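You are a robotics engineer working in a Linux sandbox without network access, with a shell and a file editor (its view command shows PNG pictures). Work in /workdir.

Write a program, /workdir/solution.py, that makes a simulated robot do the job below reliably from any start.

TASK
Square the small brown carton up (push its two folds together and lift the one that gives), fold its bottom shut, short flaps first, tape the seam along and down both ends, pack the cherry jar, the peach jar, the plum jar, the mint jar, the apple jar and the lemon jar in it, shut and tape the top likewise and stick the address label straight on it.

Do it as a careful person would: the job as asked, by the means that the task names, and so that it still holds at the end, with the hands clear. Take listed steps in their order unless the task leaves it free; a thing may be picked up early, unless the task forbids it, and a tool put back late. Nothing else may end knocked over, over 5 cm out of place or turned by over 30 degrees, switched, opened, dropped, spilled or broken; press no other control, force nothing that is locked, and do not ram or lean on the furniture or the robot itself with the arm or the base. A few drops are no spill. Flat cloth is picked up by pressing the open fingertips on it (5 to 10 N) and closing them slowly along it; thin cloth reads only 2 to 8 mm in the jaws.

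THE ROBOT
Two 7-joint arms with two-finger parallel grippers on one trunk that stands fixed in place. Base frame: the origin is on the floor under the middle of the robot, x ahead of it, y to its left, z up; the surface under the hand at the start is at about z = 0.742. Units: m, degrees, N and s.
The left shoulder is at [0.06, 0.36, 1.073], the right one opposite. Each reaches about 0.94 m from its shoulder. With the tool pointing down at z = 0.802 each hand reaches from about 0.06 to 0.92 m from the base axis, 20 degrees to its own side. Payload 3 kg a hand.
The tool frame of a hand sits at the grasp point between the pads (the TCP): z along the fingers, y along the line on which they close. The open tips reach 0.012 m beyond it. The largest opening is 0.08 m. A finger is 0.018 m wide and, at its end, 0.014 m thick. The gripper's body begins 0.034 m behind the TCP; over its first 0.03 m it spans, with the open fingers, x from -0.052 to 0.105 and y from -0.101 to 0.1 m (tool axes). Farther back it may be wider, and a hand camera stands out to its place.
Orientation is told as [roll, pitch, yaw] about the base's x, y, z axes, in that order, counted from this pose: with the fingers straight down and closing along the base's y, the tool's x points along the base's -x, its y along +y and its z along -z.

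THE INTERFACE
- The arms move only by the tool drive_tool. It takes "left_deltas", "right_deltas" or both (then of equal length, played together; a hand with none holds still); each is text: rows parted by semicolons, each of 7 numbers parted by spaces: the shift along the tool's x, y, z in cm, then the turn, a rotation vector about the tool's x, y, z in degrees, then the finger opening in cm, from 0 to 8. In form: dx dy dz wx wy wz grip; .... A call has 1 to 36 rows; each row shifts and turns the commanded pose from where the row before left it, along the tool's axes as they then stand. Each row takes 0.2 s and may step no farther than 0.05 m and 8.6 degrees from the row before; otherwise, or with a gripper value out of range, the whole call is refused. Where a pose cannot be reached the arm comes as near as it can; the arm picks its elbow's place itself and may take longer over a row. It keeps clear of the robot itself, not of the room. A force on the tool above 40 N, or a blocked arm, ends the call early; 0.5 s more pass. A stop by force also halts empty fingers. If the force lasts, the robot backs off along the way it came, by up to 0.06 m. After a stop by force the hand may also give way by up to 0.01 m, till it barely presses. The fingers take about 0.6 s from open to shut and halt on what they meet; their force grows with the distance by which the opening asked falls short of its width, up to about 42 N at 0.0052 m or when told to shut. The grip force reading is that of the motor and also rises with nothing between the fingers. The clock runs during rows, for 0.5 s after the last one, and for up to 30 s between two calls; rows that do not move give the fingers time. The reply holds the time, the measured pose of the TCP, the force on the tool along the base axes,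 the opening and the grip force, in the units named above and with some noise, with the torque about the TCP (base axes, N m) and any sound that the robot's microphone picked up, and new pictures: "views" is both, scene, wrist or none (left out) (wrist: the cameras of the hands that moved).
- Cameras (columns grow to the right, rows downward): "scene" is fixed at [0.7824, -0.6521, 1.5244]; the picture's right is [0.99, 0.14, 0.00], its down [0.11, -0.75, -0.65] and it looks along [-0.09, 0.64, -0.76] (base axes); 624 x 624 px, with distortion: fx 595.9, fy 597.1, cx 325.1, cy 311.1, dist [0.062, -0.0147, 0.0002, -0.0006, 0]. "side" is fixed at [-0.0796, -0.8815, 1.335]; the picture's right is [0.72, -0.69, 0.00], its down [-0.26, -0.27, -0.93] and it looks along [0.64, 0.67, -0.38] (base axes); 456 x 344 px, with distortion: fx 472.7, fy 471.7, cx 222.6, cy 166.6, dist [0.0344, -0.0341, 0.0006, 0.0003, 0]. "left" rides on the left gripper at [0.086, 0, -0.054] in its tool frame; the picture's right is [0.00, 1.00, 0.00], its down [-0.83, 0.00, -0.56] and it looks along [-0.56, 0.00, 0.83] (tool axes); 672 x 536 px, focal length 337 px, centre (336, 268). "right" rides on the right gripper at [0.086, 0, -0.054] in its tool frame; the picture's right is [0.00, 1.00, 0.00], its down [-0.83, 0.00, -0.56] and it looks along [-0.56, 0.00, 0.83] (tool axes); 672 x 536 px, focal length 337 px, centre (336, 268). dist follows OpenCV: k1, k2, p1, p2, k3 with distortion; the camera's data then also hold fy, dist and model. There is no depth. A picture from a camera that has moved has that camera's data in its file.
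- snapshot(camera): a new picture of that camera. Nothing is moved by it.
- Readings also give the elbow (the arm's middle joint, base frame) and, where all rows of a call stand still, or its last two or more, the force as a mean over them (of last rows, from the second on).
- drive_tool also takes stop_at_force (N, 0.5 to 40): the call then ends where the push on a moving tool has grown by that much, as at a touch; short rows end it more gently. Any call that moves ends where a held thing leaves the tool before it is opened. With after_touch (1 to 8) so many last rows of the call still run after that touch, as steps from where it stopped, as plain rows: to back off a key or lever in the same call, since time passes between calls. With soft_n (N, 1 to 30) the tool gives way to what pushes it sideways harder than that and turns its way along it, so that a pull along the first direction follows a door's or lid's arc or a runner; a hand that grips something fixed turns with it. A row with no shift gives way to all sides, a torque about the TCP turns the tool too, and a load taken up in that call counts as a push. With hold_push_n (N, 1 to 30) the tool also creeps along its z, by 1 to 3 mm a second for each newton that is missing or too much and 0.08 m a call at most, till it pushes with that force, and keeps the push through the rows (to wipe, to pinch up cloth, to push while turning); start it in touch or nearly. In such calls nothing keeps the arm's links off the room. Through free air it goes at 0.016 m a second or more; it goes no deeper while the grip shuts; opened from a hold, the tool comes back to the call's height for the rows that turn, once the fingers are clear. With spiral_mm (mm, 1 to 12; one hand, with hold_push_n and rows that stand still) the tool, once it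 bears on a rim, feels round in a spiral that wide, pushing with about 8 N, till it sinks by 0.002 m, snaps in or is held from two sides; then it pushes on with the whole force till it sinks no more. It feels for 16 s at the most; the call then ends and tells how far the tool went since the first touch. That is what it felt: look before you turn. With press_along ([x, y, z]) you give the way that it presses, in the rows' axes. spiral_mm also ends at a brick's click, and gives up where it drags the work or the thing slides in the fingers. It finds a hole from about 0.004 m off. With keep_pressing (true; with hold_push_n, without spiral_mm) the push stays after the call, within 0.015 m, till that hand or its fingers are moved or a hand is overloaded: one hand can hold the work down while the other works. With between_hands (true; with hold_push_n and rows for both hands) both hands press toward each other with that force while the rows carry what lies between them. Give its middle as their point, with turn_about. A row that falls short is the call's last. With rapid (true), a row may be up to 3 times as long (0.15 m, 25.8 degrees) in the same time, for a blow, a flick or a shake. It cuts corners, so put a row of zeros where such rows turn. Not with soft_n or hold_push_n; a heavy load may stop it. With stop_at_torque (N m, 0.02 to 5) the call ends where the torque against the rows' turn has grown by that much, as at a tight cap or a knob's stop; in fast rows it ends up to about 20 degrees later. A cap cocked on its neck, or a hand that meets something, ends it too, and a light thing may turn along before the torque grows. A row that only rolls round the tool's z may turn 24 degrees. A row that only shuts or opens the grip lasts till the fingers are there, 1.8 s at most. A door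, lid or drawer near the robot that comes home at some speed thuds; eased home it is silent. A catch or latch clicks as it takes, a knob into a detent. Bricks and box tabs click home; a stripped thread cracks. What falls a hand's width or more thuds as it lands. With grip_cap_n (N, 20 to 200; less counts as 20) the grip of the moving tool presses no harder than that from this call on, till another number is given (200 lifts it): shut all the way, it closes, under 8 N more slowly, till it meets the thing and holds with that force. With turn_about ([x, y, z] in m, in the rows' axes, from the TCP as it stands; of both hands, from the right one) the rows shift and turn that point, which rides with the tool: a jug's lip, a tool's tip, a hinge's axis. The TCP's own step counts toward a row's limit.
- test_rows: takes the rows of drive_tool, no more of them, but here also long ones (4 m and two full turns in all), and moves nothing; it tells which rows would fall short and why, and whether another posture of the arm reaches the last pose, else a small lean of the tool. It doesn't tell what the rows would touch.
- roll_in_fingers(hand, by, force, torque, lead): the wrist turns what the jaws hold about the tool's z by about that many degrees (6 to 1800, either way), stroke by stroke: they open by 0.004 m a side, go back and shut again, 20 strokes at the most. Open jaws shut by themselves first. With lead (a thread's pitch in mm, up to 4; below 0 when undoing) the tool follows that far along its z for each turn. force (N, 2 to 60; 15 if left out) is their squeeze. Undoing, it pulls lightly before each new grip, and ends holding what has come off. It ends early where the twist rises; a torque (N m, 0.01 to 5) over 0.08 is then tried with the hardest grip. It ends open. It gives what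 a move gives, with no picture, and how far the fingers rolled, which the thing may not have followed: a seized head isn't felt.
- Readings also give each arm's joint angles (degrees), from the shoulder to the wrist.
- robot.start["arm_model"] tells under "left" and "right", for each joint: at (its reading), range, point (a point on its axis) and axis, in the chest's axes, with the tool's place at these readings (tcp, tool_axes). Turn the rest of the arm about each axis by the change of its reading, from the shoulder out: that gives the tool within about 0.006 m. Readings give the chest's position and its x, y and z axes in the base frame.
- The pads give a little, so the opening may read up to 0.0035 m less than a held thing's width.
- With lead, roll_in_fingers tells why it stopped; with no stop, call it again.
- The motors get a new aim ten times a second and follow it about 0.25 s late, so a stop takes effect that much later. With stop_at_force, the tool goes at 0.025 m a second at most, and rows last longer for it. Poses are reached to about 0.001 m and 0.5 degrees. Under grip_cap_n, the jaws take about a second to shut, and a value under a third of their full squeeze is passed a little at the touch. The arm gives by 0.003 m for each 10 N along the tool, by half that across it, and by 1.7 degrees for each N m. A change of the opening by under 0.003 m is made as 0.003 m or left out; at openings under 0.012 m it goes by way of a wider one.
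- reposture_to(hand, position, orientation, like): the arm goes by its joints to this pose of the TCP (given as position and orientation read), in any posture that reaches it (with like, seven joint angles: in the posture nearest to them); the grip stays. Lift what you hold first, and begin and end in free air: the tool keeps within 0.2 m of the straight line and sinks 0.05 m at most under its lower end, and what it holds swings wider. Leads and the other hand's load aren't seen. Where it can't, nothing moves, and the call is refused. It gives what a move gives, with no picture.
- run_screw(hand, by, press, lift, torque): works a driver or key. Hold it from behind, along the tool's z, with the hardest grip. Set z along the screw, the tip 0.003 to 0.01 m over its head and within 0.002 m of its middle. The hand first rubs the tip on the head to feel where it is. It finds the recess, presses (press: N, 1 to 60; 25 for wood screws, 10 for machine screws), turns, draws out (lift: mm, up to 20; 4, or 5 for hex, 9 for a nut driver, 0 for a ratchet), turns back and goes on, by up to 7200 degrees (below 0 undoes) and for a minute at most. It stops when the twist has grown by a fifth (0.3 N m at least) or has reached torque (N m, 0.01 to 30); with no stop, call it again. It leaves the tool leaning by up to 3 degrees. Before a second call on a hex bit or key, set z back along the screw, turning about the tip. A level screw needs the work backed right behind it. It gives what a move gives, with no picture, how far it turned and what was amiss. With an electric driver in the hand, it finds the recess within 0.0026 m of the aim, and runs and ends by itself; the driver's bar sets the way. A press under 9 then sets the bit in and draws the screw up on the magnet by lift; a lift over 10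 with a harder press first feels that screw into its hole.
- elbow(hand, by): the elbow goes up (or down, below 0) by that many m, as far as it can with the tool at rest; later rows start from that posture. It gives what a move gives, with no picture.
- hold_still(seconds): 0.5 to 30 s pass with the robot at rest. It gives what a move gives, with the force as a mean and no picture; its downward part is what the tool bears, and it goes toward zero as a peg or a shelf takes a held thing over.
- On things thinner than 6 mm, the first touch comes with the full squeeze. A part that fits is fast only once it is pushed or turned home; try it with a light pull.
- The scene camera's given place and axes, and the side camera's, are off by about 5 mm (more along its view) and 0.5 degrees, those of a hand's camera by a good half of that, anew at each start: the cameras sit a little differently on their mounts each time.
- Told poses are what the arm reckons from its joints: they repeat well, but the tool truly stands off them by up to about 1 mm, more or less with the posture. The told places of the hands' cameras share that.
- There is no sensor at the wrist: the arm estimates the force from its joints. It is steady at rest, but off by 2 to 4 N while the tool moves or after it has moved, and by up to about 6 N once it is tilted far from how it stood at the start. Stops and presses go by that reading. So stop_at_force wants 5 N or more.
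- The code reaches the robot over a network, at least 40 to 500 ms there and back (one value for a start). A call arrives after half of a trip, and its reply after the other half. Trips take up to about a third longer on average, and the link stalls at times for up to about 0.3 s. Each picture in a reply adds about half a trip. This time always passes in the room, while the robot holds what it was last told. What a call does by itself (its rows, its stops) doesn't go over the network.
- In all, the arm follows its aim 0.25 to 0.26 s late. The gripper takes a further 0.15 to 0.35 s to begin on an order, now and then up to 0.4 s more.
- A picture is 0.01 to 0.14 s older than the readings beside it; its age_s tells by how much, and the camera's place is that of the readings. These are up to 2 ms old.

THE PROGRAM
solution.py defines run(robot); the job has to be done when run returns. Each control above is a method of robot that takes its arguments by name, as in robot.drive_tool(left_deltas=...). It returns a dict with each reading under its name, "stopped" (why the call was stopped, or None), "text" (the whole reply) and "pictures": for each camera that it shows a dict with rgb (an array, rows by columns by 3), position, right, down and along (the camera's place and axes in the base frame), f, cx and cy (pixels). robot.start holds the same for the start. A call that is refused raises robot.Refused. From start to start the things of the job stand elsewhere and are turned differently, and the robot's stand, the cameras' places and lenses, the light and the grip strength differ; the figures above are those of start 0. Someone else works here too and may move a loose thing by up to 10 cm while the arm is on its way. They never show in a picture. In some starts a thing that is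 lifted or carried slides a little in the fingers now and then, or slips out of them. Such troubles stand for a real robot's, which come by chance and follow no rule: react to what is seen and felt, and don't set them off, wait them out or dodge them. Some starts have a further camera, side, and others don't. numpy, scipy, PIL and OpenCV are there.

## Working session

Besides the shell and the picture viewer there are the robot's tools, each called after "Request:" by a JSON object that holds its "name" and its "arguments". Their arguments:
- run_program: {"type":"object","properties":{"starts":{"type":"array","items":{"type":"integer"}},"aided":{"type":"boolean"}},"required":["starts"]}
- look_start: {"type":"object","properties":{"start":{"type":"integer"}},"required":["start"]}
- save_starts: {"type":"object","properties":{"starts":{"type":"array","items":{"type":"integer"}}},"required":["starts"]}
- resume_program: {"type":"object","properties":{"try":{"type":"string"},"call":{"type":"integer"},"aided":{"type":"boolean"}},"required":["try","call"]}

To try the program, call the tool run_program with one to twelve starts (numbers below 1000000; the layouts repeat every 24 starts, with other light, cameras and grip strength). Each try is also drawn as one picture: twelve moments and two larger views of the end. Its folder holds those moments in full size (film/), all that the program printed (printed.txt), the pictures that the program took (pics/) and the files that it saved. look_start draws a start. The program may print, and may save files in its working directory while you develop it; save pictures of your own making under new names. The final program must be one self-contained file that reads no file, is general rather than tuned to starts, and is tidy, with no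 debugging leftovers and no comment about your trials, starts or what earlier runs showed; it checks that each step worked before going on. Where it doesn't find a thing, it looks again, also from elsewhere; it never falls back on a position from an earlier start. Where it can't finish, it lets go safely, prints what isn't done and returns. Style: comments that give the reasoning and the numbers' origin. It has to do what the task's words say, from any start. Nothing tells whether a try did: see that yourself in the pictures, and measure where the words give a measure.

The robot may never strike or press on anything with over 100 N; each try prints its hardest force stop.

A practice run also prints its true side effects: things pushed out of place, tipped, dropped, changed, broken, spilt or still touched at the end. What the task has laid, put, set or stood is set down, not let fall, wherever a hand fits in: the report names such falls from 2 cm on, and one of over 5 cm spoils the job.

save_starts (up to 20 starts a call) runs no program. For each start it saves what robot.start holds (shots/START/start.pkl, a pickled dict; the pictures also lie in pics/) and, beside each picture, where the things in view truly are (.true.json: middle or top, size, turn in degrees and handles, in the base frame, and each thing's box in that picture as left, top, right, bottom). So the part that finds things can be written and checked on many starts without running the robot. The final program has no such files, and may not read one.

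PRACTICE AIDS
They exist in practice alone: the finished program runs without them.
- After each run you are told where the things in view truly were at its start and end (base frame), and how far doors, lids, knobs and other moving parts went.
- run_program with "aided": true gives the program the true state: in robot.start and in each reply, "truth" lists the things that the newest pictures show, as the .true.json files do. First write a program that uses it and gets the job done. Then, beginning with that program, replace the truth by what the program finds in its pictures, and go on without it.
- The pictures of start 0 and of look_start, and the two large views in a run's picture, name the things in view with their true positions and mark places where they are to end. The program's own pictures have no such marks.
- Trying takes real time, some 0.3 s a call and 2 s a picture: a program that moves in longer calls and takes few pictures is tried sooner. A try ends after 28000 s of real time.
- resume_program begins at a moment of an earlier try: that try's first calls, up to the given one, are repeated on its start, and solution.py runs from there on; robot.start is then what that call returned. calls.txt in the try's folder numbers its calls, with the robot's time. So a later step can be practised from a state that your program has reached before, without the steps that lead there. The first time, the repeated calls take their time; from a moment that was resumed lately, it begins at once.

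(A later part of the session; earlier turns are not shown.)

```bash
cd /workdir && sed -n 1,400p src/f_job.py
```

```text
# ---------------------------------------------------------------- the job

# Survey stations: x, distance to each side, z, yaw (camera outward), roll (outward), pitch.
STATIONS = ((0.70, 0.225, 1.05, 0, 0, 0), (0.68, 0.225, 1.05, 0, 0, 22), (0.70, 0.27, 1.04, 90, 15, 0))
# Where the jars go, in the task's order: a, n, the hand's yaw and lean, and the side to which the jar is
# then pushed. The hand cannot reach the corners, and the middle ones go first, while there is room for it.
SLOTS = ((0, -0.027, -50, 0, 0), (0, 0.027, -50, 0, 0), (0.05, 0.015, 0, 5, 1),
         (0.05, -0.015, 0, 5, 0), (-0.05, -0.015, 180, 5, -1), (-0.05, 0.015, 180, 5, 0))
# Postures with the right hand at the carton's near end and the left one at its far end, the elbows apart.
NEAR_END, FAR_END = (0, 0, 35, 135, 15, 30, -6), (-5, 30, 30, 90, -5, 50, -130)


class Job:
    def __init__(self, robot):
        self.arms, self.room = Arms(robot), Room()
        self.flat, self.angle = None, 2.0  # the lying carton and how far it is open
        self.work = None                   # where it is to stand
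        self.box, self.skew = None, 0.0    # the standing carton and how far it is out of square
        self.spread = (-85, -85)           # the angles at which its long flaps rest
        self.packed = []                   # the places of the jars in it
        self.gun_home = None               # where the tape gun was gripped, while it is held

    def withdraw(self, *hands):
        """Up, and back to the hand's own side."""
        for hand in hands:
            self.arms.go(hand, self.arms.aim[hand].raised_to(0.98))
            y = min(self.work.origin[1] + 0.38 * SIDE[hand], self.room.wall - 0.22)
            self.arms.repose(hand, Pose((0.52, y, 1.07), DOWN, 8))

    def flank(self):
        """Both hands over the standing carton's sides, cameras outward. The one nearer its middle goes first."""
        box = self.box
        for hand in sorted(HANDS, key=lambda hand: abs(box.local(self.arms.aim[hand].place)[1])):
            self.arms.repose(hand, Pose(box.at(0, 0.14 * SIDE[hand], 0.16), box.down(-90 * SIDE[hand]), 8))

    # ------------------------------------------------------------ finding things

    def survey(self):
        arms = self.arms
        views = [arms.view(hand, arms.reply["pictures"][hand]) for hand in HANDS]
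        for hand in HANDS:  # the readings are rounded; from here on the aims are known exactly
            arms.repose(hand, arms.aim[hand], arms.reply[hand + "_joint angles"])
        # The carton lies where both hands reach; the stations are laid round it.
        middle = locate(views, lying_outline, cardness, TABLE, (0.69, 0.03, 0), (0.12, 0.15), 24)[0].origin[1]
        for shift in (vec(0, 0, 0), vec(-0.06, 0.03, 0.03), vec(0.02, -0.04, -0.03)):
            for x, across, z, yaw, roll, pitch in STATIONS:
                arms.both(lambda hand: [Pose(shift + (x, middle - 0.02 + SIDE[hand] * across, z),
                                             down(-SIDE[hand] * yaw, SIDE[hand] * roll, pitch), 8)], wait=1)
                views += arms.look(*HANDS)
            missing = self.read_room(views, middle)
            if not missing:
                return self.choose_work_place()
            views = views[-2 * len(STATIONS):]
        raise Trouble("not found: " + ", ".join(missing))

    def read_room(self, views, middle):
        """Finds everything in the survey's pictures and returns what is missing."""
        room = self.room
        lids = name_jars(gather_lids(views, (0.76, middle), (0.25, 0.55)), list(JAR_TINTS))
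        self.arms.mounts = fit_mounts([group for group in lids.values() if len(group) > 1])
        for view in views:
            view.remount(self.arms.mounts[view.hand])
        room.jars = {name: lid_place(group) for name, group in lids.items()}
        shares = {}
        self.flat, _, shares["carton"] = locate(views, lying_outline, cardness, TABLE, (0.69, middle, 0), 0.13, 24)
        room.gun, _, shares["tape gun"] = locate(views, gun_outline, redness, GUN_Z, (0.7, middle + 0.35, 0), 0.16, 36,
                                                 [0.012], [0.003])
        room.label, _, shares["label"] = locate(views, label_outline, whiteness, LABEL_Z, (0.78, middle - 0.36, 0), 0.19, 42)
        room.leaflet, _, shares["leaflet"] = locate(views, leaflet_outline, greyness, TABLE, (0.87, middle, 0), (0.06, 0.1), 6)
        room.front, right, room.wall = table_edges(views, middle)
        room.right = min(right, room.label.origin[1] - 0.06)  # the feeder stands on the table
        return [name for name, share in shares.items() if share < 0.35] + [
            name + " jar" for name in JAR_TINTS if len(lids.get(name, ())) < 2]

    def choose_work_place(self):
        """At the table's edge and turned by 20 degrees, both arms get round the carton, the gun too.

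        Of those places it takes the one nearest the middle that leaves the hands clear of gun and feeder.
        """
        def merit(box):
            poses = [fold_pose(box, hand, -88) + 0.025 * SIDE[hand] * box.left for hand in HANDS]
            poses += [clamp_pose(hand, box.at(-0.068, 0, 0.05), box.heading, 0, -0.025) for hand in HANDS]
            poses += [fold_pose(box, "right", 90), rim_pose(box, 0, -0.068, 38),
                      clamp_pose("right", box.origin + (0.07, 0, 0.084), 10, 90, -0.01)]
            free = min(self.room.room_for(pose, self.room.jars) for pose in poses)
            return min(free, 0.015) - 0.02 * abs(box.origin[1] - 0.02)

        self.work = max((Frame(self.room.front + 0.068, y, 20, UPRIGHT) for y in np.arange(-0.01, 0.131, 0.01)), key=merit)

    def find_lying(self, views, angle, spread):
        flat, (angle,), share = locate(views, lying_outline, cardness, TABLE, self.flat.pose, 0.12, 18, [angle], [spread])
        if share > 0.4:
            self.flat, self.angle = flat, angle
        return share > 0.4

    def look_at_lying(self, angle, spread):
        """Both cameras look in from above the folds."""
        arms = self.arms
        for shift in (0, -0.05, 0.04):
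            flat = self.flat
            arms.together({hand: [arms.aim[hand].raised_to(0.93)] for hand in HANDS})
            poses = {"left": Pose(flat.at(shift, 0.15, 0.24), flat.down(-90), 8),
                     "right": Pose(flat.at(shift, -0.17, 0.24), flat.down(0, 15), 8)}
            for hand in sorted(HANDS, key=lambda hand: abs(flat.local(arms.aim[hand].place)[1])):
                arms.repose(hand, poses[hand])
            arms.together({hand: [pose] for hand, pose in poses.items()})
            views = arms.look(*HANDS)
            self.room.notice_jars(views, flat.origin[:2], (0.22, 0.42))
            if self.find_lying(views, angle, spread):
                return
        raise Trouble("the lying carton is not to be seen")

    def find_box(self, views, flaps):
        """Fits the standing carton, its long flaps at about these angles. Returns their angles, or None."""
        skew, spread = (0, 0.1) if min(flaps) > 60 else (self.skew, 3)  # shut flaps hold it square
        box, (*angles, skew), share = locate(views, top_outline, cardness, self.box.origin[2], self.box.pose, 0.12, 15,
                                             [*flaps, skew], [8, 8, spread])
        if share < 0.4:
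            return None
        self.box, self.skew = box, skew
        return angles

    def side_views(self, hands=HANDS, lift=0.0):
        """The hands' cameras look in from the sides, from another place each time that they are asked."""
        for a, h in ((0, 0.15), (-0.04, 0.2), (0.04, 0.18)):
            box = self.box
            self.arms.together({hand: [Pose(box.at(a, 0.13 * SIDE[hand], h + lift), box.down(-90 * SIDE[hand]), 8)]
                                for hand in hands}, wait=1)
            yield self.arms.look(*hands)
        raise Trouble("the standing carton is not to be seen")

    def look_at_box(self, flaps, hands=HANDS):
        return next(filter(None, (self.find_box(views, flaps) for views in self.side_views(hands))))

    def look_at_open_box(self, lean):
        """Makes sure that the carton stands square, with its flaps up. From high up the fingers hide none of them."""
        self.flank()
        for views in self.side_views(lift=0.08):
            box, (_, skew), share = locate(views, rim_outline, cardness, self.box.origin[2], self.box.pose, 0.12, 21,
                                           [lean, 0], [4, 5])
            if share > 0.65 and abs(skew) < 8:
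                self.box = box
                return

    # ------------------------------------------------------------ jars

    def hand_for(self, name):
        return "left" if self.room.jars[name][1] > self.work.origin[1] else "right"

    def keep_out(self):
        """Where the carton or the hands will come down to a jar's height."""
        zones = [(self.work, (-0.165, 0.165), (-0.09, 0.09)), (self.work, (-0.115, 0.125), (-0.16, 0.16)),
                 (self.work, (-0.09, -0.045), (-0.195, 0.195)),  # the cameras, when the carton is turned over
                 (self.room.gun, (0.03, 0.07), (-0.055, 0.055))]
        if self.box is None:
            zones += [(self.flat, (-FLAT_DEPTH, FLAT_DEPTH), (-FOLD, FOLD)), (self.flat, (-0.101, 0.101), (0, FOLD + 0.08)),
                      (self.flat, (-0.025, 0.025), (-FOLD - 0.1, FOLD + 0.165))]
        return zones

    def in_the_way(self, lid, margin=0.006):
        return any(outside(*zone, lid) < JAR_R + margin for zone in self.keep_out())

    def packable(self, hand, name, lid):
        return all(self.room.jar_grip(hand, name, lid, [PACK_GRIP], [lean]) for lean in (0, 5))

    def clear_the_table(self):
        """Sets aside the jars that are in the way, and those that an upright hand cannot take. Near ones go first."""
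        for _ in range(2 * len(JAR_TINTS)):
            jars = self.room.jars
            due = [name for name, lid in jars.items()
                   if self.in_the_way(lid) or not self.packable(self.hand_for(name), name, lid)]
            if not due:
                return
            self.carry(min(due, key=lambda name: jars[name][0]), self.set_aside)
        raise Trouble("the jars cannot be cleared away")

    def carry(self, name, errand, *details):
        """Runs an errand with a jar and tells whether it got there. One that slips out is looked for."""
        arms, hand = self.arms, self.hand_for(name)
        if arms.aim[other(hand)].place[2] < 1.05:
            self.withdraw(other(hand))
        with suppress(Slipped):
            errand(hand, name, *details)
            return True
        below = self.room.jars[name] = vec(*arms.aim[hand].place[:2], TABLE + JAR_H)
        arms.go(hand, arms.aim[hand].raised_to(TRANSIT), arms.aim[hand].raised_to(TRANSIT + 0.05).opened(8))
        for yaw in (0, -90, 20, -60):
            arms.repose(hand, Pose((min(below[0], 0.75), below[1], TRANSIT + 0.08), down(yaw * SIDE[hand]), 8))
            if name in self.room.notice_jars(arms.look(hand), below[:2], 0.2, self.is_packed):
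                return False
        raise Trouble(f"the {name} jar slipped out and is not to be seen standing")

    def free_spot(self, hand, name, lean, height):
        """The nearest free place to the table's front on the hand's side, with the yaw to set a jar down there."""
        room, side = self.room, SIDE[hand]
        spots = [vec(x, y, TABLE + JAR_H) for x in np.arange(room.front + 0.045, 0.82, 0.01)
                 for y in np.arange(room.right + 0.04, room.wall - 0.1, 0.01) if side * (y - self.work.origin[1]) > 0]
        spots.sort(key=lambda spot: spot[0] + 0.4 * side * spot[1])
        for space in (0.022, 0.012):
            for spot in spots:
                foot = spot + circle(JAR_R, 12) - JAR_H * Z
                if self.in_the_way(spot, 0.012) or room.clearance(foot, [name]) < space:
                    continue
                grip = room.jar_grip(hand, name, spot, [height], [lean])
                if grip and self.packable(hand, name, spot):
                    return spot, grip[0]
        raise Trouble(f"no room for the {name} jar")

    def swing_to(self, hand, place, yaw, lean, **options):
        """Moves an upright hand, turning it the way round that its last joint allows."""
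        start = self.arms.aim[hand]
        goal = upright_grip(place, yaw, lean, start.grip)
        twist = yaw_of(hand, goal) - yaw_of(hand, start)
        halfway = Pose((start.place + goal.place) / 2, turn(Z, -twist / 2) @ goal.axes, start.grip)
        self.arms.go(hand, *([halfway] if abs(twist) > 90 else []), goal, **options)

    def take_jar(self, hand, name, heights, leans):
        """Looks at the jar from close above, grips it and lifts it. Returns the grip's lean and height."""
        arms, room = self.arms, self.room
        arms.go(hand, arms.aim[hand].raised_to(TRANSIT).opened(JAR_OPEN))
        hover = 0.06
        for _ in range(7):
            lid = room.jars[name]
            grip = room.jar_grip(hand, name, lid, heights, leans)
            if not grip:
                raise Trouble(f"no way to grip the {name} jar")
            yaw, lean, height = grip
            self.swing_to(hand, vec(*lid[:2], TRANSIT), yaw, lean)
            arms.go(hand, upright_grip(lid + hover * Z, yaw, lean, JAR_OPEN), step=0.03, wait=1)
            seen = room.notice_jars(arms.look(hand), lid[:2], 0.14, self.is_packed)
            moved = norm(room.jars[name] - lid) > 0.008
            if name in seen and hover < 0.1 and not moved:
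                pose = upright_grip(room.jars[name] + height * Z, yaw, lean, JAR_OPEN)
                with suppress(Trouble):  # a finger that meets the lid stops the hand
                    arms.go(hand, pose.raised_to(lid[2] + 0.025), pose, step=0.012, wait=1)
                    arms.set_grip(hand, 0, grip_cap_n=200)
                    if self.holds_jar(hand):
                        arms.go(hand, arms.aim[hand] + 0.02 * Z, step=0.01)
                    if self.holds_jar(hand):
                        return lean, height
                arms.set_grip(hand, JAR_OPEN)
                arms.go(hand, pose + 0.05 * Z, step=0.012)
            hover = 0.06 if name in seen else min(hover + 0.08, 0.25)  # from higher up it sees more
            arms.go(hand, arms.aim[hand].raised_to(TRANSIT))
        raise Trouble(f"the {name} jar cannot be picked up")

    def holds_jar(self, hand):
        return abs(self.arms.opening(hand) - 2 * JAR_R) < 0.006

    def is_packed(self, place):
        return any(norm(self.box.local(place)[:2] - slot) < 0.025 for slot in self.packed)

    def set_aside(self, hand, name):
        arms = self.arms
        lean, height = self.take_jar(hand, name, (PARK_GRIP, PACK_GRIP), sorted(range(-32, 33, 4), key=abs))
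        spot, yaw = self.free_spot(hand, name, lean, height)
        carry = LABEL_Z + 0.015 + JAR_H + height  # the jar's foot passes over the feeder
        arms.go(hand, arms.aim[hand].raised_to(carry), step=0.03)
        self.swing_to(hand, vec(*spot[:2], carry), yaw, lean, step=0.03)
        pose = upright_grip(spot + height * Z, yaw, lean, 0)
        arms.go(hand, pose + 0.02 * Z, step=0.02)
        arms.go(hand, pose, step=0.005, wait=1)
        arms.set_grip(hand, JAR_OPEN)
        arms.go(hand, arms.aim[hand].raised_to(TRANSIT), step=0.025)
        self.room.jars[name] = spot

    # ------------------------------------------------------------ squaring up

    def square_up(self):
        """Pushes the folds together and lifts the right one, whose hinge lies higher, till the walls stand upright."""
        # The fingers' edges are set at the two hinges; a carton that stays flat is tried a little higher or lower.
        for left, right in ((0.0034, 0.0095), (0.0027, 0.0085), (0.0042, 0.0105), (0.0027, 0.0105)):
            for _ in range(3):
                self.clear_the_table()
                self.look_at_lying(self.angle, 0.1 if self.angle < 5 else 6)
                if not any(map(self.in_the_way, self.room.jars.values())):
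                    break
            risen = True
            with suppress(Trouble):  # after a stop by force the cameras tell how far it got
                risen = self.open_by_folds({"left": left, "right": right})
            self.arms.both(lambda hand: [self.arms.aim[hand] + 0.02 * SIDE[hand] * self.flat.left + 0.005 * Z], step=0.006)
            if risen:
                self.look_at_lying(28, 8)
                if self.angle > 18:
                    return
        raise Trouble("the carton stays flat")

    def open_by_folds(self, heights):
        arms, flat = self.arms, self.flat

        def follow(angles, push, **options):
            poses = [squeeze_poses(flat, angle, push(angle), heights) for angle in angles]
            arms.both(lambda hand: [pose[hand] for pose in poses], wait=1, **options)

        beside = squeeze_poses(flat, 2, -0.015, heights)
        arms.both(lambda hand: [beside[hand].raised_to(0.9), beside[hand] + 0.015 * Z], step=0.03)
        follow([2], lambda angle: -0.015, step=0.004)
        follow([2], lambda angle: 0.012, step=0.004)  # about 22 N

        def push(angle):
            return np.interp(angle, [8, 20, 40], [0.012, 0.006, 0.002])

        follow(range(4, 35, 2), push, step=0.01)
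        # If the walls have risen, the folds are now 0.345 m apart; a carton that lifts like a plank keeps its 0.36.
        span = norm(arms.reading("left").world(vec(-0.009, 0, TIP)) - arms.reading("right").world(vec(0, -0.04, TIP)))
        opened = span < 0.351
        if opened:
            follow(range(36, 93, 2), push, step=0.01)
            follow([92], lambda angle: -0.012, step=0.003)  # the hook gets off the wall's top before it sinks
            follow(range(89, 19, -3), lambda angle: -0.012, step=0.02)
        else:
            follow(range(32, 1, -3), push, step=0.01)
        return opened

    def stand_bottom_up(self):
        """Stands the carton on its top flaps and opens it past square, since its creases spring back by 48 degrees."""
        arms, flat = self.arms, self.flat
        self.withdraw("right")
        # The upper wall's bottom flap is pinched in line with the carton's balance point.
        offset = -HALF_W * cos(self.angle)
        crease = flat.at(-WALL_H / 2, FOLD - HALF_L + offset, 0.0055 + 2 * HALF_W * sin(self.angle))

        def carrying(place, dip, grip=0):
            return Pose(place, flat.down(-90, PINCH_TWIST, dip - 90), grip)

        # The hand dips by 25 degrees to keep its body off the table. The carton gives way by 6 mm as the flap bends up.
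        pinch = carrying(crease + (PINCH - 0.006) * (Z * sin(20) - flat.along * cos(20)), 25, 8)
        ready = pinch - 0.05 * flat.along
        arms.repose("left", carrying(ready.place + 0.14 * Z, 90))
        arms.go("left", carrying(ready.place + 0.1 * Z, 50, 8), ready + 0.03 * Z, ready)
        arms.go("left", pinch, step=0.015, wait=1)
        self.pinch_flap("left")

        def hanging(dip):
            """The carton is above the jars by the time that it swings out of the place where it lay."""
            free = np.interp(dip, [25, 64], [0.015, JAR_H + 0.012])
            return carrying(vec(*pinch.place[:2], TABLE + free + (PINCH + WALL_H + FLAP) * sin(dip) + 0.09 * cos(dip)), dip)

        box = Frame(*self.work.pose, BOTTOM_UP)
        angle = 39  # it was opened to 88, and off its side its weight no longer holds it shut
        stand = shear_pose(box, "left", angle, offset, 0)
        arms.go("left", *map(hanging, range(25, 91, 13)), stand + (JAR_H + 0.016) * Z, stand + 0.02 * Z, step=0.025, swing=6)
        arms.go("left", stand - 0.003 * Z, step=0.004, wait=2)
        reach = np.clip(arms.reading("left").place[2] - BOTTOM_UP, PINCH - 0.004, PINCH + 0.01)
        self.box = box

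        offsets = {"left": offset, "right": -0.02}  # away from the sharp corner, where a finger would not fit in

        def shear(angles, lean=22, hands=HANDS, **options):
            arms.together({hand: [shear_pose(box, hand, each, offsets[hand], lean, reach) for each in angles]
                           for hand in hands}, **options)

        shear([angle], 10, ["left"], swing=5)  # any more and the stiff crease would tip the carton
        pinch = shear_pose(box, "right", angle, offsets["right"], 14, reach).opened(6.6)
        arms.repose("right", pinch + 0.08 * Z - 0.03 * box.left)
        arms.go("right", pinch + 0.045 * Z, pinch, step=0.015, wait=1)
        self.pinch_flap("right")
        # The corners stop at 135 degrees; then the flaps begin to twist the fingers open.
        shear(np.linspace(angle, 128, 20), wait=1)
        pinched = sum(map(arms.opening, HANDS))
        for each in range(137, 153, 3):
            shear([each], wait=2)
            if sum(map(arms.opening, HANDS)) > pinched + 0.001:
                break
        shear([each], wait=25)  # the set grows for some seconds
        shear(np.linspace(each, 88, 13))
        shear([88], lean=18, wait=1)
        for hand in ("right", "left"):
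            arms.set_grip(hand, 4)
        arms.both(lambda hand: [arms.aim[hand] + 0.07 * Z + 0.04 * SIDE[hand] * box.left], step=0.025)

    def pinch_flap(self, hand):
        self.arms.set_grip(hand, 0, grip_cap_n=25)
        if not 0.0015 < self.arms.opening(hand) < 0.012:
            raise Trouble("the fingers missed the flap")

    # ------------------------------------------------------------ folding

    def splay(self, lean):
        """Bends the long flaps, which lean out by about that much, out of the way. From 150 degrees they spring back to level."""
        self.look_at_open_box(lean)
        arms, box = self.arms, self.box
        arms.both(lambda hand: [splay_pose(box, hand, 12) + 0.06 * Z, splay_pose(box, hand, 12)], step=0.025)
        arms.both(lambda hand: [splay_pose(box, hand, angle) for angle in range(0, -151, -10)], wait=8)
        arms.both(lambda hand: [splay_pose(box, hand, angle) for angle in range(-135, -59, 15)]
                  + [splay_pose(box, hand, -60) + 0.08 * Z])
        self.spread = self.look_at_box((-85, -85))
        if max(self.spread) > -60:
            raise Trouble("a long flap does not stay out of the way")

    def fold_shut(self, deepest):
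        """Short flaps first, then the long ones. The right hand is left holding both of these down."""
        arms, box = self.arms, self.box
        # The short flaps are overbent, both at once so that the carton stays put; they then rest at about 60 degrees.
        start = {hand: crease_pose(box, self.skew, hand, -24) for hand in HANDS}
        arms.repose("right", start["right"] + 0.1 * Z, NEAR_END)
        arms.repose("left", start["left"] + 0.1 * Z, FAR_END)
        arms.both(lambda hand: [start[hand] + 0.05 * Z, start[hand]], step=0.025)
```

```bash
cd /workdir && sed -n 401,800p src/f_job.py
```

```text
        arms.both(lambda hand: [crease_pose(box, self.skew, hand, angle) for angle in np.linspace(0, deepest, 12)], wait=12)
        arms.both(lambda hand: [crease_pose(box, self.skew, hand, angle) for angle in np.arange(deepest, 29, -15)]
                  + [crease_pose(box, self.skew, hand, 30) + 0.1 * Z])
        self.spread = self.look_at_box(self.spread)

        # The right fingers hold both short flaps down on the wall's edge, which also anchors the carton.
        box = self.box
        hold = rim_pose(box, 0, -0.079, 10)
        arms.together({"left": [Pose(box.at(-0.02, 0.2, 0.15), box.down(-90, -30), 8)], "right": [hold + 0.1 * Z]})
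        arms.go("right", hold + 0.05 * Z, hold + 0.004 * Z, step=0.015, wait=2)
        arms.press("right", -Z, 0.006)
        self.fold_long_flap("left", self.spread[0], 0.006)
        arms.go("right", hold + 0.05 * Z - 0.02 * box.left)
        _, rest = self.look_at_box((90, self.spread[1]), ["right"])

        # Now the left hand is the anchor. It stands up on its pads meanwhile, or the carton would tip.
        box = self.box
        anchor = [rim_pose(box, -0.025, 0.04, lean) - 0.006 * Z for lean in (40, 30, 20, 10)]
        arms.go("left", *anchor, swing=5)
        self.fold_long_flap("right", rest, 0.003)
        arms.go("left", *anchor[::-1], swing=5)
        # The right hand turns about its near finger till the far one lies on the left flap, and frees the left hand.
        pressing, pivot = arms.aim["right"], box.at(-0.012, 0.05 - HALF_W, CARD / 2)
        twisted = pressing.turned(turn(Z, 33), pivot)
        arms.go("right", *[pressing.turned(turn(Z, angle) @ turn(box.left, -3), pivot) for angle in (0, 8, 16, 24, 33)])
        arms.go("right", twisted, twisted - 0.0065 * Z, step=CREEP, swing=1, wait=2)
        shut = fold_pose(box, "left", 90)
        arms.go("left", shut + 0.01 * box.left + 0.015 * Z, shut + 0.12 * box.left + 0.08 * Z)
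        if min(self.look_at_box((90, 90), ["left"])) < 72:
            raise Trouble("the long flaps are not shut")

    def fold_long_flap(self, hand, rest, press):
        box = self.box
        beside = fold_pose(box, hand, rest) + 0.025 * SIDE[hand] * box.left
        self.arms.go(hand, beside + 0.06 * Z, beside)
        self.arms.go(hand, *[fold_pose(box, hand, angle) for angle in np.linspace(rest, 76, 17)])
        # At 90 degrees the flap lands hard on the short ones.
        self.arms.go(hand, fold_pose(box, hand, 83), fold_pose(box, hand, 90), fold_pose(box, hand, 90) - press * Z,
                     step=CREEP, wait=2)

    # ------------------------------------------------------------ taping

    def grip_gun(self):
        """Finds the gun, makes sure from close above that it still lies there, and grips its handle."""
        arms, room = self.arms, self.room

        def find(views):
            gun, _, share = locate(views, gun_outline, redness, GUN_Z, room.gun.pose, 0.12, 21, [0.012], [0.003])
            if share < 0.4:
                return False
            stays, room.gun = norm(gun.origin - room.gun.origin) < 0.015, gun
            return stays

        for shift in (0, -0.04, 0.02, -0.02, 0):
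            views = []
            for a, n, yaw in ((0.04, -0.05, -90), (0.05, 0, -180)):
                arms.repose("left", Pose(room.gun.at(a + shift, n, 0.21), room.gun.down(yaw), 8))
                views += arms.look("left")
            if not find(views):
                continue
            pose = Pose(room.gun.at(*GUN_GRIP), room.gun.axes @ GUN_HOLD, 5)
            arms.go("left", pose.opened(8) + 0.08 * Z, step=0.03, wait=1)
            if find(arms.look("left")):
                arms.go("left", pose + 0.05 * Z, pose + 0.006 * Z, step=0.015)
                arms.go("left", pose, step=CREEP, wait=2)
                arms.set_grip("left", 0, grip_cap_n=200)
                if abs(arms.opening("left") - GUN_HANDLE) < 0.004:
                    self.gun_home = pose.opened(0)
                    return
            arms.go("left", arms.aim["left"].opened(5), pose + 0.2 * Z, step=0.025)
        raise Trouble("the tape gun cannot be picked up")

    def over_gun(self, tilt):
        """Between the gun's place and the carton, where the wrist has room to turn it."""
        return Pose((0.62, self.box.origin[1] + 0.25, 1.1), turn(Y, tilt) @ self.gun_home.axes, 0)

    def fetch_gun(self):
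        """Brings it nose down to the near end. If it has turned in the fingers, it is laid back and taken anew."""
        arms = self.arms
        for _ in range(4):
            self.grip_gun()
            seated = hub_rim(arms.picture("left"))
            arms.shift("left", 0.02 * Z, step=0.01)
            arms.shift("left", 0.15 * Z, step=0.03)
            arms.go("left", self.over_gun(35), gun_pose(self.box, -0.128, 0.06, 90, 0.08))
            if np.median(abs(hub_rim(arms.picture("left")) - seated)) < 15:  # pixels: 4 degrees or 3 mm
                return
            self.put_gun_back()
        raise Trouble("the tape gun keeps turning in the fingers")

    def put_gun_back(self):
        """It comes down from high up, because its nose may hang low."""
        arms, home = self.arms, self.gun_home
        arms.go("left", arms.aim["left"].raised_to(1.08))
        arms.go("left", self.over_gun(30), home + 0.17 * Z)
        arms.go("left", home + 0.02 * Z, step=0.015)
        arms.go("left", home, step=0.006, wait=2)
        arms.set_grip("left", 5)
        self.gun_home = None
        arms.shift("left", 0.2 * Z)

    def roll(self, *path, **options):
        """Leads the gun's roller through points (a, h, pitch)."""
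        self.arms.go("left", *[gun_pose(self.box, *point) for point in path], **options)

    def pin_carton(self):
        """The right hand holds it by the top of its wall, beside the seam, with about 20 N."""
        arms, hold = self.arms, rim_pose(self.box, 0, -0.068, 38)
        arms.go("right", arms.aim["right"] + 0.02 * Z, hold + 0.025 * Z, hold + 0.006 * Z, step=0.02, wait=1)
        arms.go("right", hold - 0.0075 * Z, step=CREEP, wait=2)

    def roll_on_wall(self, a, path, force):
        """From a, the roller goes in to the end wall and along a path of (h, pitch). Returns where it touched and left."""
        arms, inward = self.arms, -np.sign(a)
        self.roll((a, *path[0]), step=0.004, wait=2)
        free, seated = arms.lag("left", ROLLER), arms.opening("left")

        def lag():
            """The arm gives by about 0.27 mm for each newton, and by 1.7 degrees for each newton metre."""
            return force * (0.00027 + np.radians(1.7) * (arms.aim["left"].axes @ ROLLER)[2] ** 2)

        touch, aim = a + inward * np.array(arms.press("left", inward * self.box.along, lag(), ROLLER))
        for h, pitch in path[1:]:
            self.roll((aim, h, pitch), step=0.005, wait=1)
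            behind = inward * (free - arms.lag("left", ROLLER)) @ self.box.along
            pried = arms.opening("left") > seated + 0.0008
            aim += inward * np.clip(lag() - behind, -0.001, 0 if pried else 0.0015)
        return touch, aim - inward * lag()

    def lay_strip(self, force):
        """Up the near wall, along the seam and down the far wall, where the blade cuts the tape.

        Tape that sticks is heard to rip off the roll, once in about 4 cm. It needs some 4 N at the roller,
        and not much more pries a weak grip open; so the gun is tipped toward each wall, for a shorter lever.
        """
        arms, box, roll = self.arms, self.box, self.roll
        end, heights = HALF_L + CARD / 2 + ROLLER_R, np.linspace(-0.011, -TAIL, 5)
        for more in (0, 0.5, 1, 1.5):
            roll((-end - 0.02, 0.03, 90), (-end - 0.02, -TAIL, 74))
            arms.sounds = ""
            near, _ = self.roll_on_wall(-end - 0.012, [(h, 74) for h in heights[::-1]], force + more)
            # Under load the roller locks on the edge, so it is eased round it.
            roll((near + 0.003, 0.001, 78), (near + 0.005, 0.009, 85), (near + 0.011, 0.015, 92),
                 (near + 0.021, 0.018, 100), step=0.008, swing=4, wait=2)
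            if "rip" in arms.sounds:
                break
        else:
            raise Trouble("the tape does not take")
        top = 0.018 - arms.press("left", -Z, 0.003, ROLLER)[1]
        roll((near + 0.044, top, 100), step=0.008, wait=1)
        self.pin_carton()  # the tape now holds the flaps
        # The gun tips back on the way: below 135 degrees its blade would cut the tape at the far wall.
        far = near + 2 * end
        roll((0, top, 104), (0.046, top, 118), (far - 0.029, top, 144), step=0.012, swing=5)
        roll((far - 0.016, top - 0.001, 144), (far - 0.004, top, 144), (far + 0.005, 0.004, 144), step=0.005)
        # The arm's reach, and lower down the leaflet, allow no more pitch than this.
        _, wall = self.roll_on_wall(far + 0.007, list(zip(heights, np.linspace(147, 142, 5))), force + 0.3)
        # Tipped forward, the blade meets the tape. The roller eases off and goes on a little, which keeps that taut.
        arms.sounds = ""
        for k, pitch in enumerate(range(137, 112, -4)):
            roll((wall - 0.002 + 0.001 * k, -TAIL - 0.002 * (k + 1), pitch), swing=2, wait=2)
            if "snap" in arms.sounds:
                break
        else:
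            raise Trouble("the tape is not cut")
        roll((wall + 0.012, -TAIL, pitch), (wall + 0.014, 0.04, 115), step=0.02)
        roll((0.05, 0.08, 90, 0.1))

    def taped(self):
        """Looks at both ends, and tells whether tape covers the seam and runs down each of them."""
        arms, box = self.arms, self.box
        arms.shift("right", 0.1 * Z)
        self.flank()
        if min(self.look_at_box((90, 90))) < 72:
            raise Trouble("the tape does not hold the flaps")
        box = self.box
        arms.repose("right", Pose(box.at(-0.14, -0.01, 0.11), box.down(0, 10), 8), NEAR_END)
        arms.repose("left", Pose(box.at(0.14, 0.01, 0.11), box.down(-180, -10), 8), FAR_END)
        far, near = arms.look(*HANDS)
        self.flank()
        seam, end = [(a, CARD / 2) for a in np.linspace(-0.1, 0.1, 11)], HALF_L + CARD / 2
        depths = (-0.01, -0.018, -0.026, -0.034)  # the other strip's tails may reach up to here
        found = [tape_contrast([far, near], box, seam), tape_contrast([near], box, [(-end, h) for h in depths]),
                 tape_contrast([far], box, [(end, h) for h in depths])]
        return all((contrasts > 0.1).mean() > 0.7 for contrasts in found)  # tape gives 0.3, bare card 0

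    def tape(self):
        for again in (0, 1):
            if again:
                self.arms.go("right", rim_pose(self.box, 0, -0.068, 38) + 0.08 * Z)
                self.pin_carton()
            self.fetch_gun()
            self.lay_strip(4.7 + again)
            self.put_gun_back()
            if self.taped():
                return
        raise Trouble("the tape does not cover the seam and both ends")

    # ------------------------------------------------------------ turning over

    def turn_over(self):
        """Both hands lay the carton on its far end; then the left one lifts it upright by a flap."""
        arms, box, work = self.arms, self.box, self.work
        # The hands clamp it near the end that comes up, so that they stay high over the table.
        start, heading = box.at(-0.068, 0, -0.024), 10
        lying = vec(work.origin[0] + 0.07, work.origin[1], TABLE + HALF_L + CARD / 2 + 0.068)
        rim = FLAP + WALL_H - 0.023  # from the clamp to the open flaps' edges

        def clamp(*stages, **options):
            arms.both(lambda hand: [clamp_pose(hand, *stage) for stage in stages], **options)

        for hand, like in (("left", (15, 25, 0, 125, 120, 70, -160)), ("right", (-10, 45, 20, 90, 65, 85, -130))):
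            arms.repose(hand, clamp_pose(hand, start + 0.15 * Z, box.heading, 0, -0.04), like)
        clamp((start, box.heading, 0, -0.025), (start, box.heading, 0, -0.008), step=0.025)
        clamp((start, box.heading, 0, 0.005), step=0.003, wait=2)  # about 9 N
        arc = []
        for roll in np.linspace(0, 90, 13):
            place = start + (lying - start) * roll / 90
            place[2] = TABLE + 0.02 + (lying[2] - TABLE) * sin(roll) + rim * cos(roll)
            arc.append((place, box.heading + (heading - box.heading) * roll / 90, roll, 0.005))
        clamp(*arc, step=0.02)
        clamp((lying, heading, 90, 0.005), step=0.005, wait=2)
        clamp((lying, heading, 90, -0.006), step=0.004)
        clamp((lying + 0.02 * Z, heading, 90, -0.03), (lying + 0.12 * Z, heading, 90, -0.05))
        self.withdraw("right")

        def carrying(place, yaw, roll, grip=0):
            return Pose(place, turn(Z, yaw) @ down(180, 0, roll - 90), grip)

        ahead = turn(Z, heading)
        pinch = carrying(lying + ahead @ vec(0.022 - rim, HALF_W, -0.058), heading, 0, 4)
        arms.repose("left", Pose((0.48, work.origin[1] + 0.18, 1.08), down(-90), 4))
        arms.repose("left", pinch + ahead @ vec(-0.08, 0.02, 0.12), (50, 32, 0, 135, -120, 85, -14))
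        arms.go("left", pinch - 0.05 * ahead[:, 0], pinch, step=0.02, wait=1)
        self.pinch_flap("left")
        stand, arc = work.at(0.01, HALF_W, FLAP - 0.022), []
        for roll in np.linspace(0, 90, 13):
            place = pinch.place + (stand - pinch.place) * roll / 90
            place[2] = TABLE + 0.025 + (pinch.place[2] - TABLE) * cos(roll) + (stand[2] - TABLE) * sin(roll)
            arc.append(carrying(place, heading + (work.heading - heading) * roll / 90, roll))
        arms.go("left", *arc, step=0.02)
        arms.go("left", carrying(stand, work.heading, 90), step=0.006, wait=2)
        arms.set_grip("left", 3)
        arms.shift("left", 0.1 * Z)
        self.box = work

    # ------------------------------------------------------------ packing

    def pack(self):
        for name, slot in zip(JAR_TINTS, SLOTS):
            if not any(self.carry(name, self.pack_jar, *slot) for _ in range(3)):
                raise Trouble(f"the {name} jar keeps slipping out")
        self.flank()
        self.spread = self.look_at_box(self.spread)

    def pack_jar(self, hand, name, a, n, yaw, lean, push):
        arms, side = self.arms, SIDE[hand]
        self.take_jar(hand, name, [PACK_GRIP], [lean])
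        del self.room.jars[name]
        box = self.box
        yaw += box.heading

        def at(a, n, h, grip=0):
            return upright_grip(box.at(a, n, h), yaw, lean, grip)

        # The jar comes in from the side, between the short flaps. At the ends the floor is two cards thick.
        low = TABLE + (2 * CARD if a else CARD) + JAR_H + PACK_GRIP - UPRIGHT
        arms.go(hand, arms.aim[hand].raised_to(TRANSIT), step=0.03)
        self.swing_to(hand, box.at(0.9 * a, 0.17 * side, 0.11), yaw, lean)
        arms.go(hand, at(0.9 * a, n, 0.11), at(a, n, 0.06), wait=1)
        arms.go(hand, at(a, n, low + 0.006), step=0.012, wait=1)
        arms.go(hand, at(a, n, low), step=0.003, wait=2)
        if not self.holds_jar(hand):
            raise Slipped(name)
        arms.set_grip(hand, 5.4)
        arms.shift(hand, 0.025 * Z, step=0.012)
        if push:
            arms.go(hand, at(a, n - 0.045 * push, low + 0.025), at(a, n - 0.045 * push, low), step=0.012, wait=1)
            arms.go(hand, at(a, 0.0115 * push, low), step=0.005, wait=2)
            arms.go(hand, at(a, 0.005 * push, low), at(a, 0.005 * push, low + 0.03), step=0.015)
        self.packed.append(vec(a, 0.048 * push if push else n))
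        arms.go(hand, at(0.8 * a, 0, 0.11, JAR_OPEN))

    # ------------------------------------------------------------ the label

    def take_label(self):
        arms, room = self.arms, self.room
        for shift in (0, -0.04, 0.02, -0.02):
            label = room.label
            arms.repose("right", Pose(label.at(shift - 0.07, 0, 0.17), label.down(), 8))
            label, _, share = locate(arms.look("right"), label_outline, whiteness, LABEL_Z, label.pose, 0.12, 21)
            if share < 0.6:
                continue
            room.label = label
            # Its near end sticks out of the feeder. It is pinched a little above its plane, so as not to lever it.
            slant = np.clip(label.heading - bearing("right", label.origin) - 5, 0, 20)  # or the wrist would not bend far enough
            pinch = label_pose(label.at(LABEL_BITE - LABEL_L / 2, 0, 0.004), label.heading, slant, 3)
            arms.repose("right", pinch - 0.06 * label.along + 0.12 * Z, (-70, 70, 63, 122, -150, 36, 0))
            arms.go("right", pinch - 0.04 * label.along, pinch, step=0.02, wait=1)
            arms.set_grip("right", 1.4)
            arms.set_grip("right", 0, grip_cap_n=25)
            arms.shift("right", 0.02 * Z, step=0.005)
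            arms.shift("right", 0.04 * Z + 0.01 * label.along, step=0.008)
            arms.shift("right", 0.07 * Z + 0.01 * label.along, step=0.015)
            return slant
        raise Trouble("the label is not to be seen")

    def stick_label(self):
        """On the right top flap, beside the seam, as the leaflet shows."""
        arms, box = self.arms, self.box
        self.withdraw("left")
        slant = self.take_label()
        n, free = -0.034, LABEL_L - LABEL_BITE

        def laying(h, back=0.0, grip=0):
            """The label hangs at 46 degrees. Its far end lands first, and the hand sinks round that end."""
            chord = free - np.interp(h, [0.018, 0.05], [0.0025, 0.0005])
            a = LABEL_L / 2 - np.sqrt(chord ** 2 - min(h, 0.07) ** 2)
            return label_pose(box.at(a - back, n, CARD / 2 + h), box.heading, slant, grip)

        arms.go("right", laying(0.13), laying(0.09), step=0.03, wait=2)
        arms.go("right", *map(laying, (0.07, 0.06, 0.05, 0.04, 0.03, 0.024, 0.019)), step=0.006, wait=1)
        # The glue holds on to the lower finger, which is therefore drawn out slowly, along the label.
        arms.set_grip("right", 1.2)
        arms.go("right", laying(0.019, 0.035, 1.2), step=0.004, wait=1)
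        arms.go("right", label_pose(box.at(-0.12, n, 0.14), box.heading, slant, 1.2))

        # It is dabbed down from the middle outward with about 10 N. Rubbing would drag the carton along.
        def dabbing(a, h, grip):
            return Pose(box.at(a, n, CARD / 2 + TIP + h), box.down(), grip)

        arms.repose("right", dabbing(0, 0.15, 0))
        for grip in (0, 4):
            arms.go("right", dabbing(0, 0.02, grip), wait=2)
            arms.go("right", *[dabbing(0.016 * place, h, grip) for place in (0, 1, 2, 3, -1, -2, -3)
                               for h in (0.012, 0.004, -0.003, -0.003, -0.003, 0.012, 0.012)], step=0.02)
        arms.shift("right", 0.1 * Z)
        self.flank()
        self.look_at_box((90, 90))
        label, _, share = locate(arms.look(*HANDS), label_outline, whiteness, UPRIGHT + CARD / 2,
                                 (*self.box.at(0, n)[:2], self.box.heading), 0.04, 21)
        self.withdraw(*HANDS)
        if share < 0.5 or abs(label.heading - self.box.heading) > 5:
            raise Trouble("the label does not lie straight")

    # ------------------------------------------------------------ all of it

    def steps(self):
        return [("find the things", self.survey),
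                ("square the carton up", self.square_up),
                ("stand it bottom up", self.stand_bottom_up),
                ("spread the long bottom flaps", lambda: self.splay(11)),  # the pinching has bent them
                ("fold the bottom shut", lambda: self.fold_shut(112)),
                ("tape the bottom", self.tape),
                ("turn the carton over", self.turn_over),
                ("spread the long top flaps", lambda: self.splay(0)),
                ("pack the jars", self.pack),
                ("fold the top shut", lambda: self.fold_shut(106)),  # the jars stop the short flaps sooner
                ("tape the top", self.tape),
                ("stick the label on", self.stick_label)]

    def let_go(self):
        pass


def run(robot):
    job = Job(robot)
    steps = job.steps()
    for index, (name, step) in enumerate(steps):
        try:
            step()
        except (Trouble, robot.Refused) as trouble:
            job.let_go()
            print(f"Stopped: {trouble}. Not done: {'; '.join(name for name, _ in steps[index:])}.")
            return
    print("The carton is packed, taped and labelled.")
```

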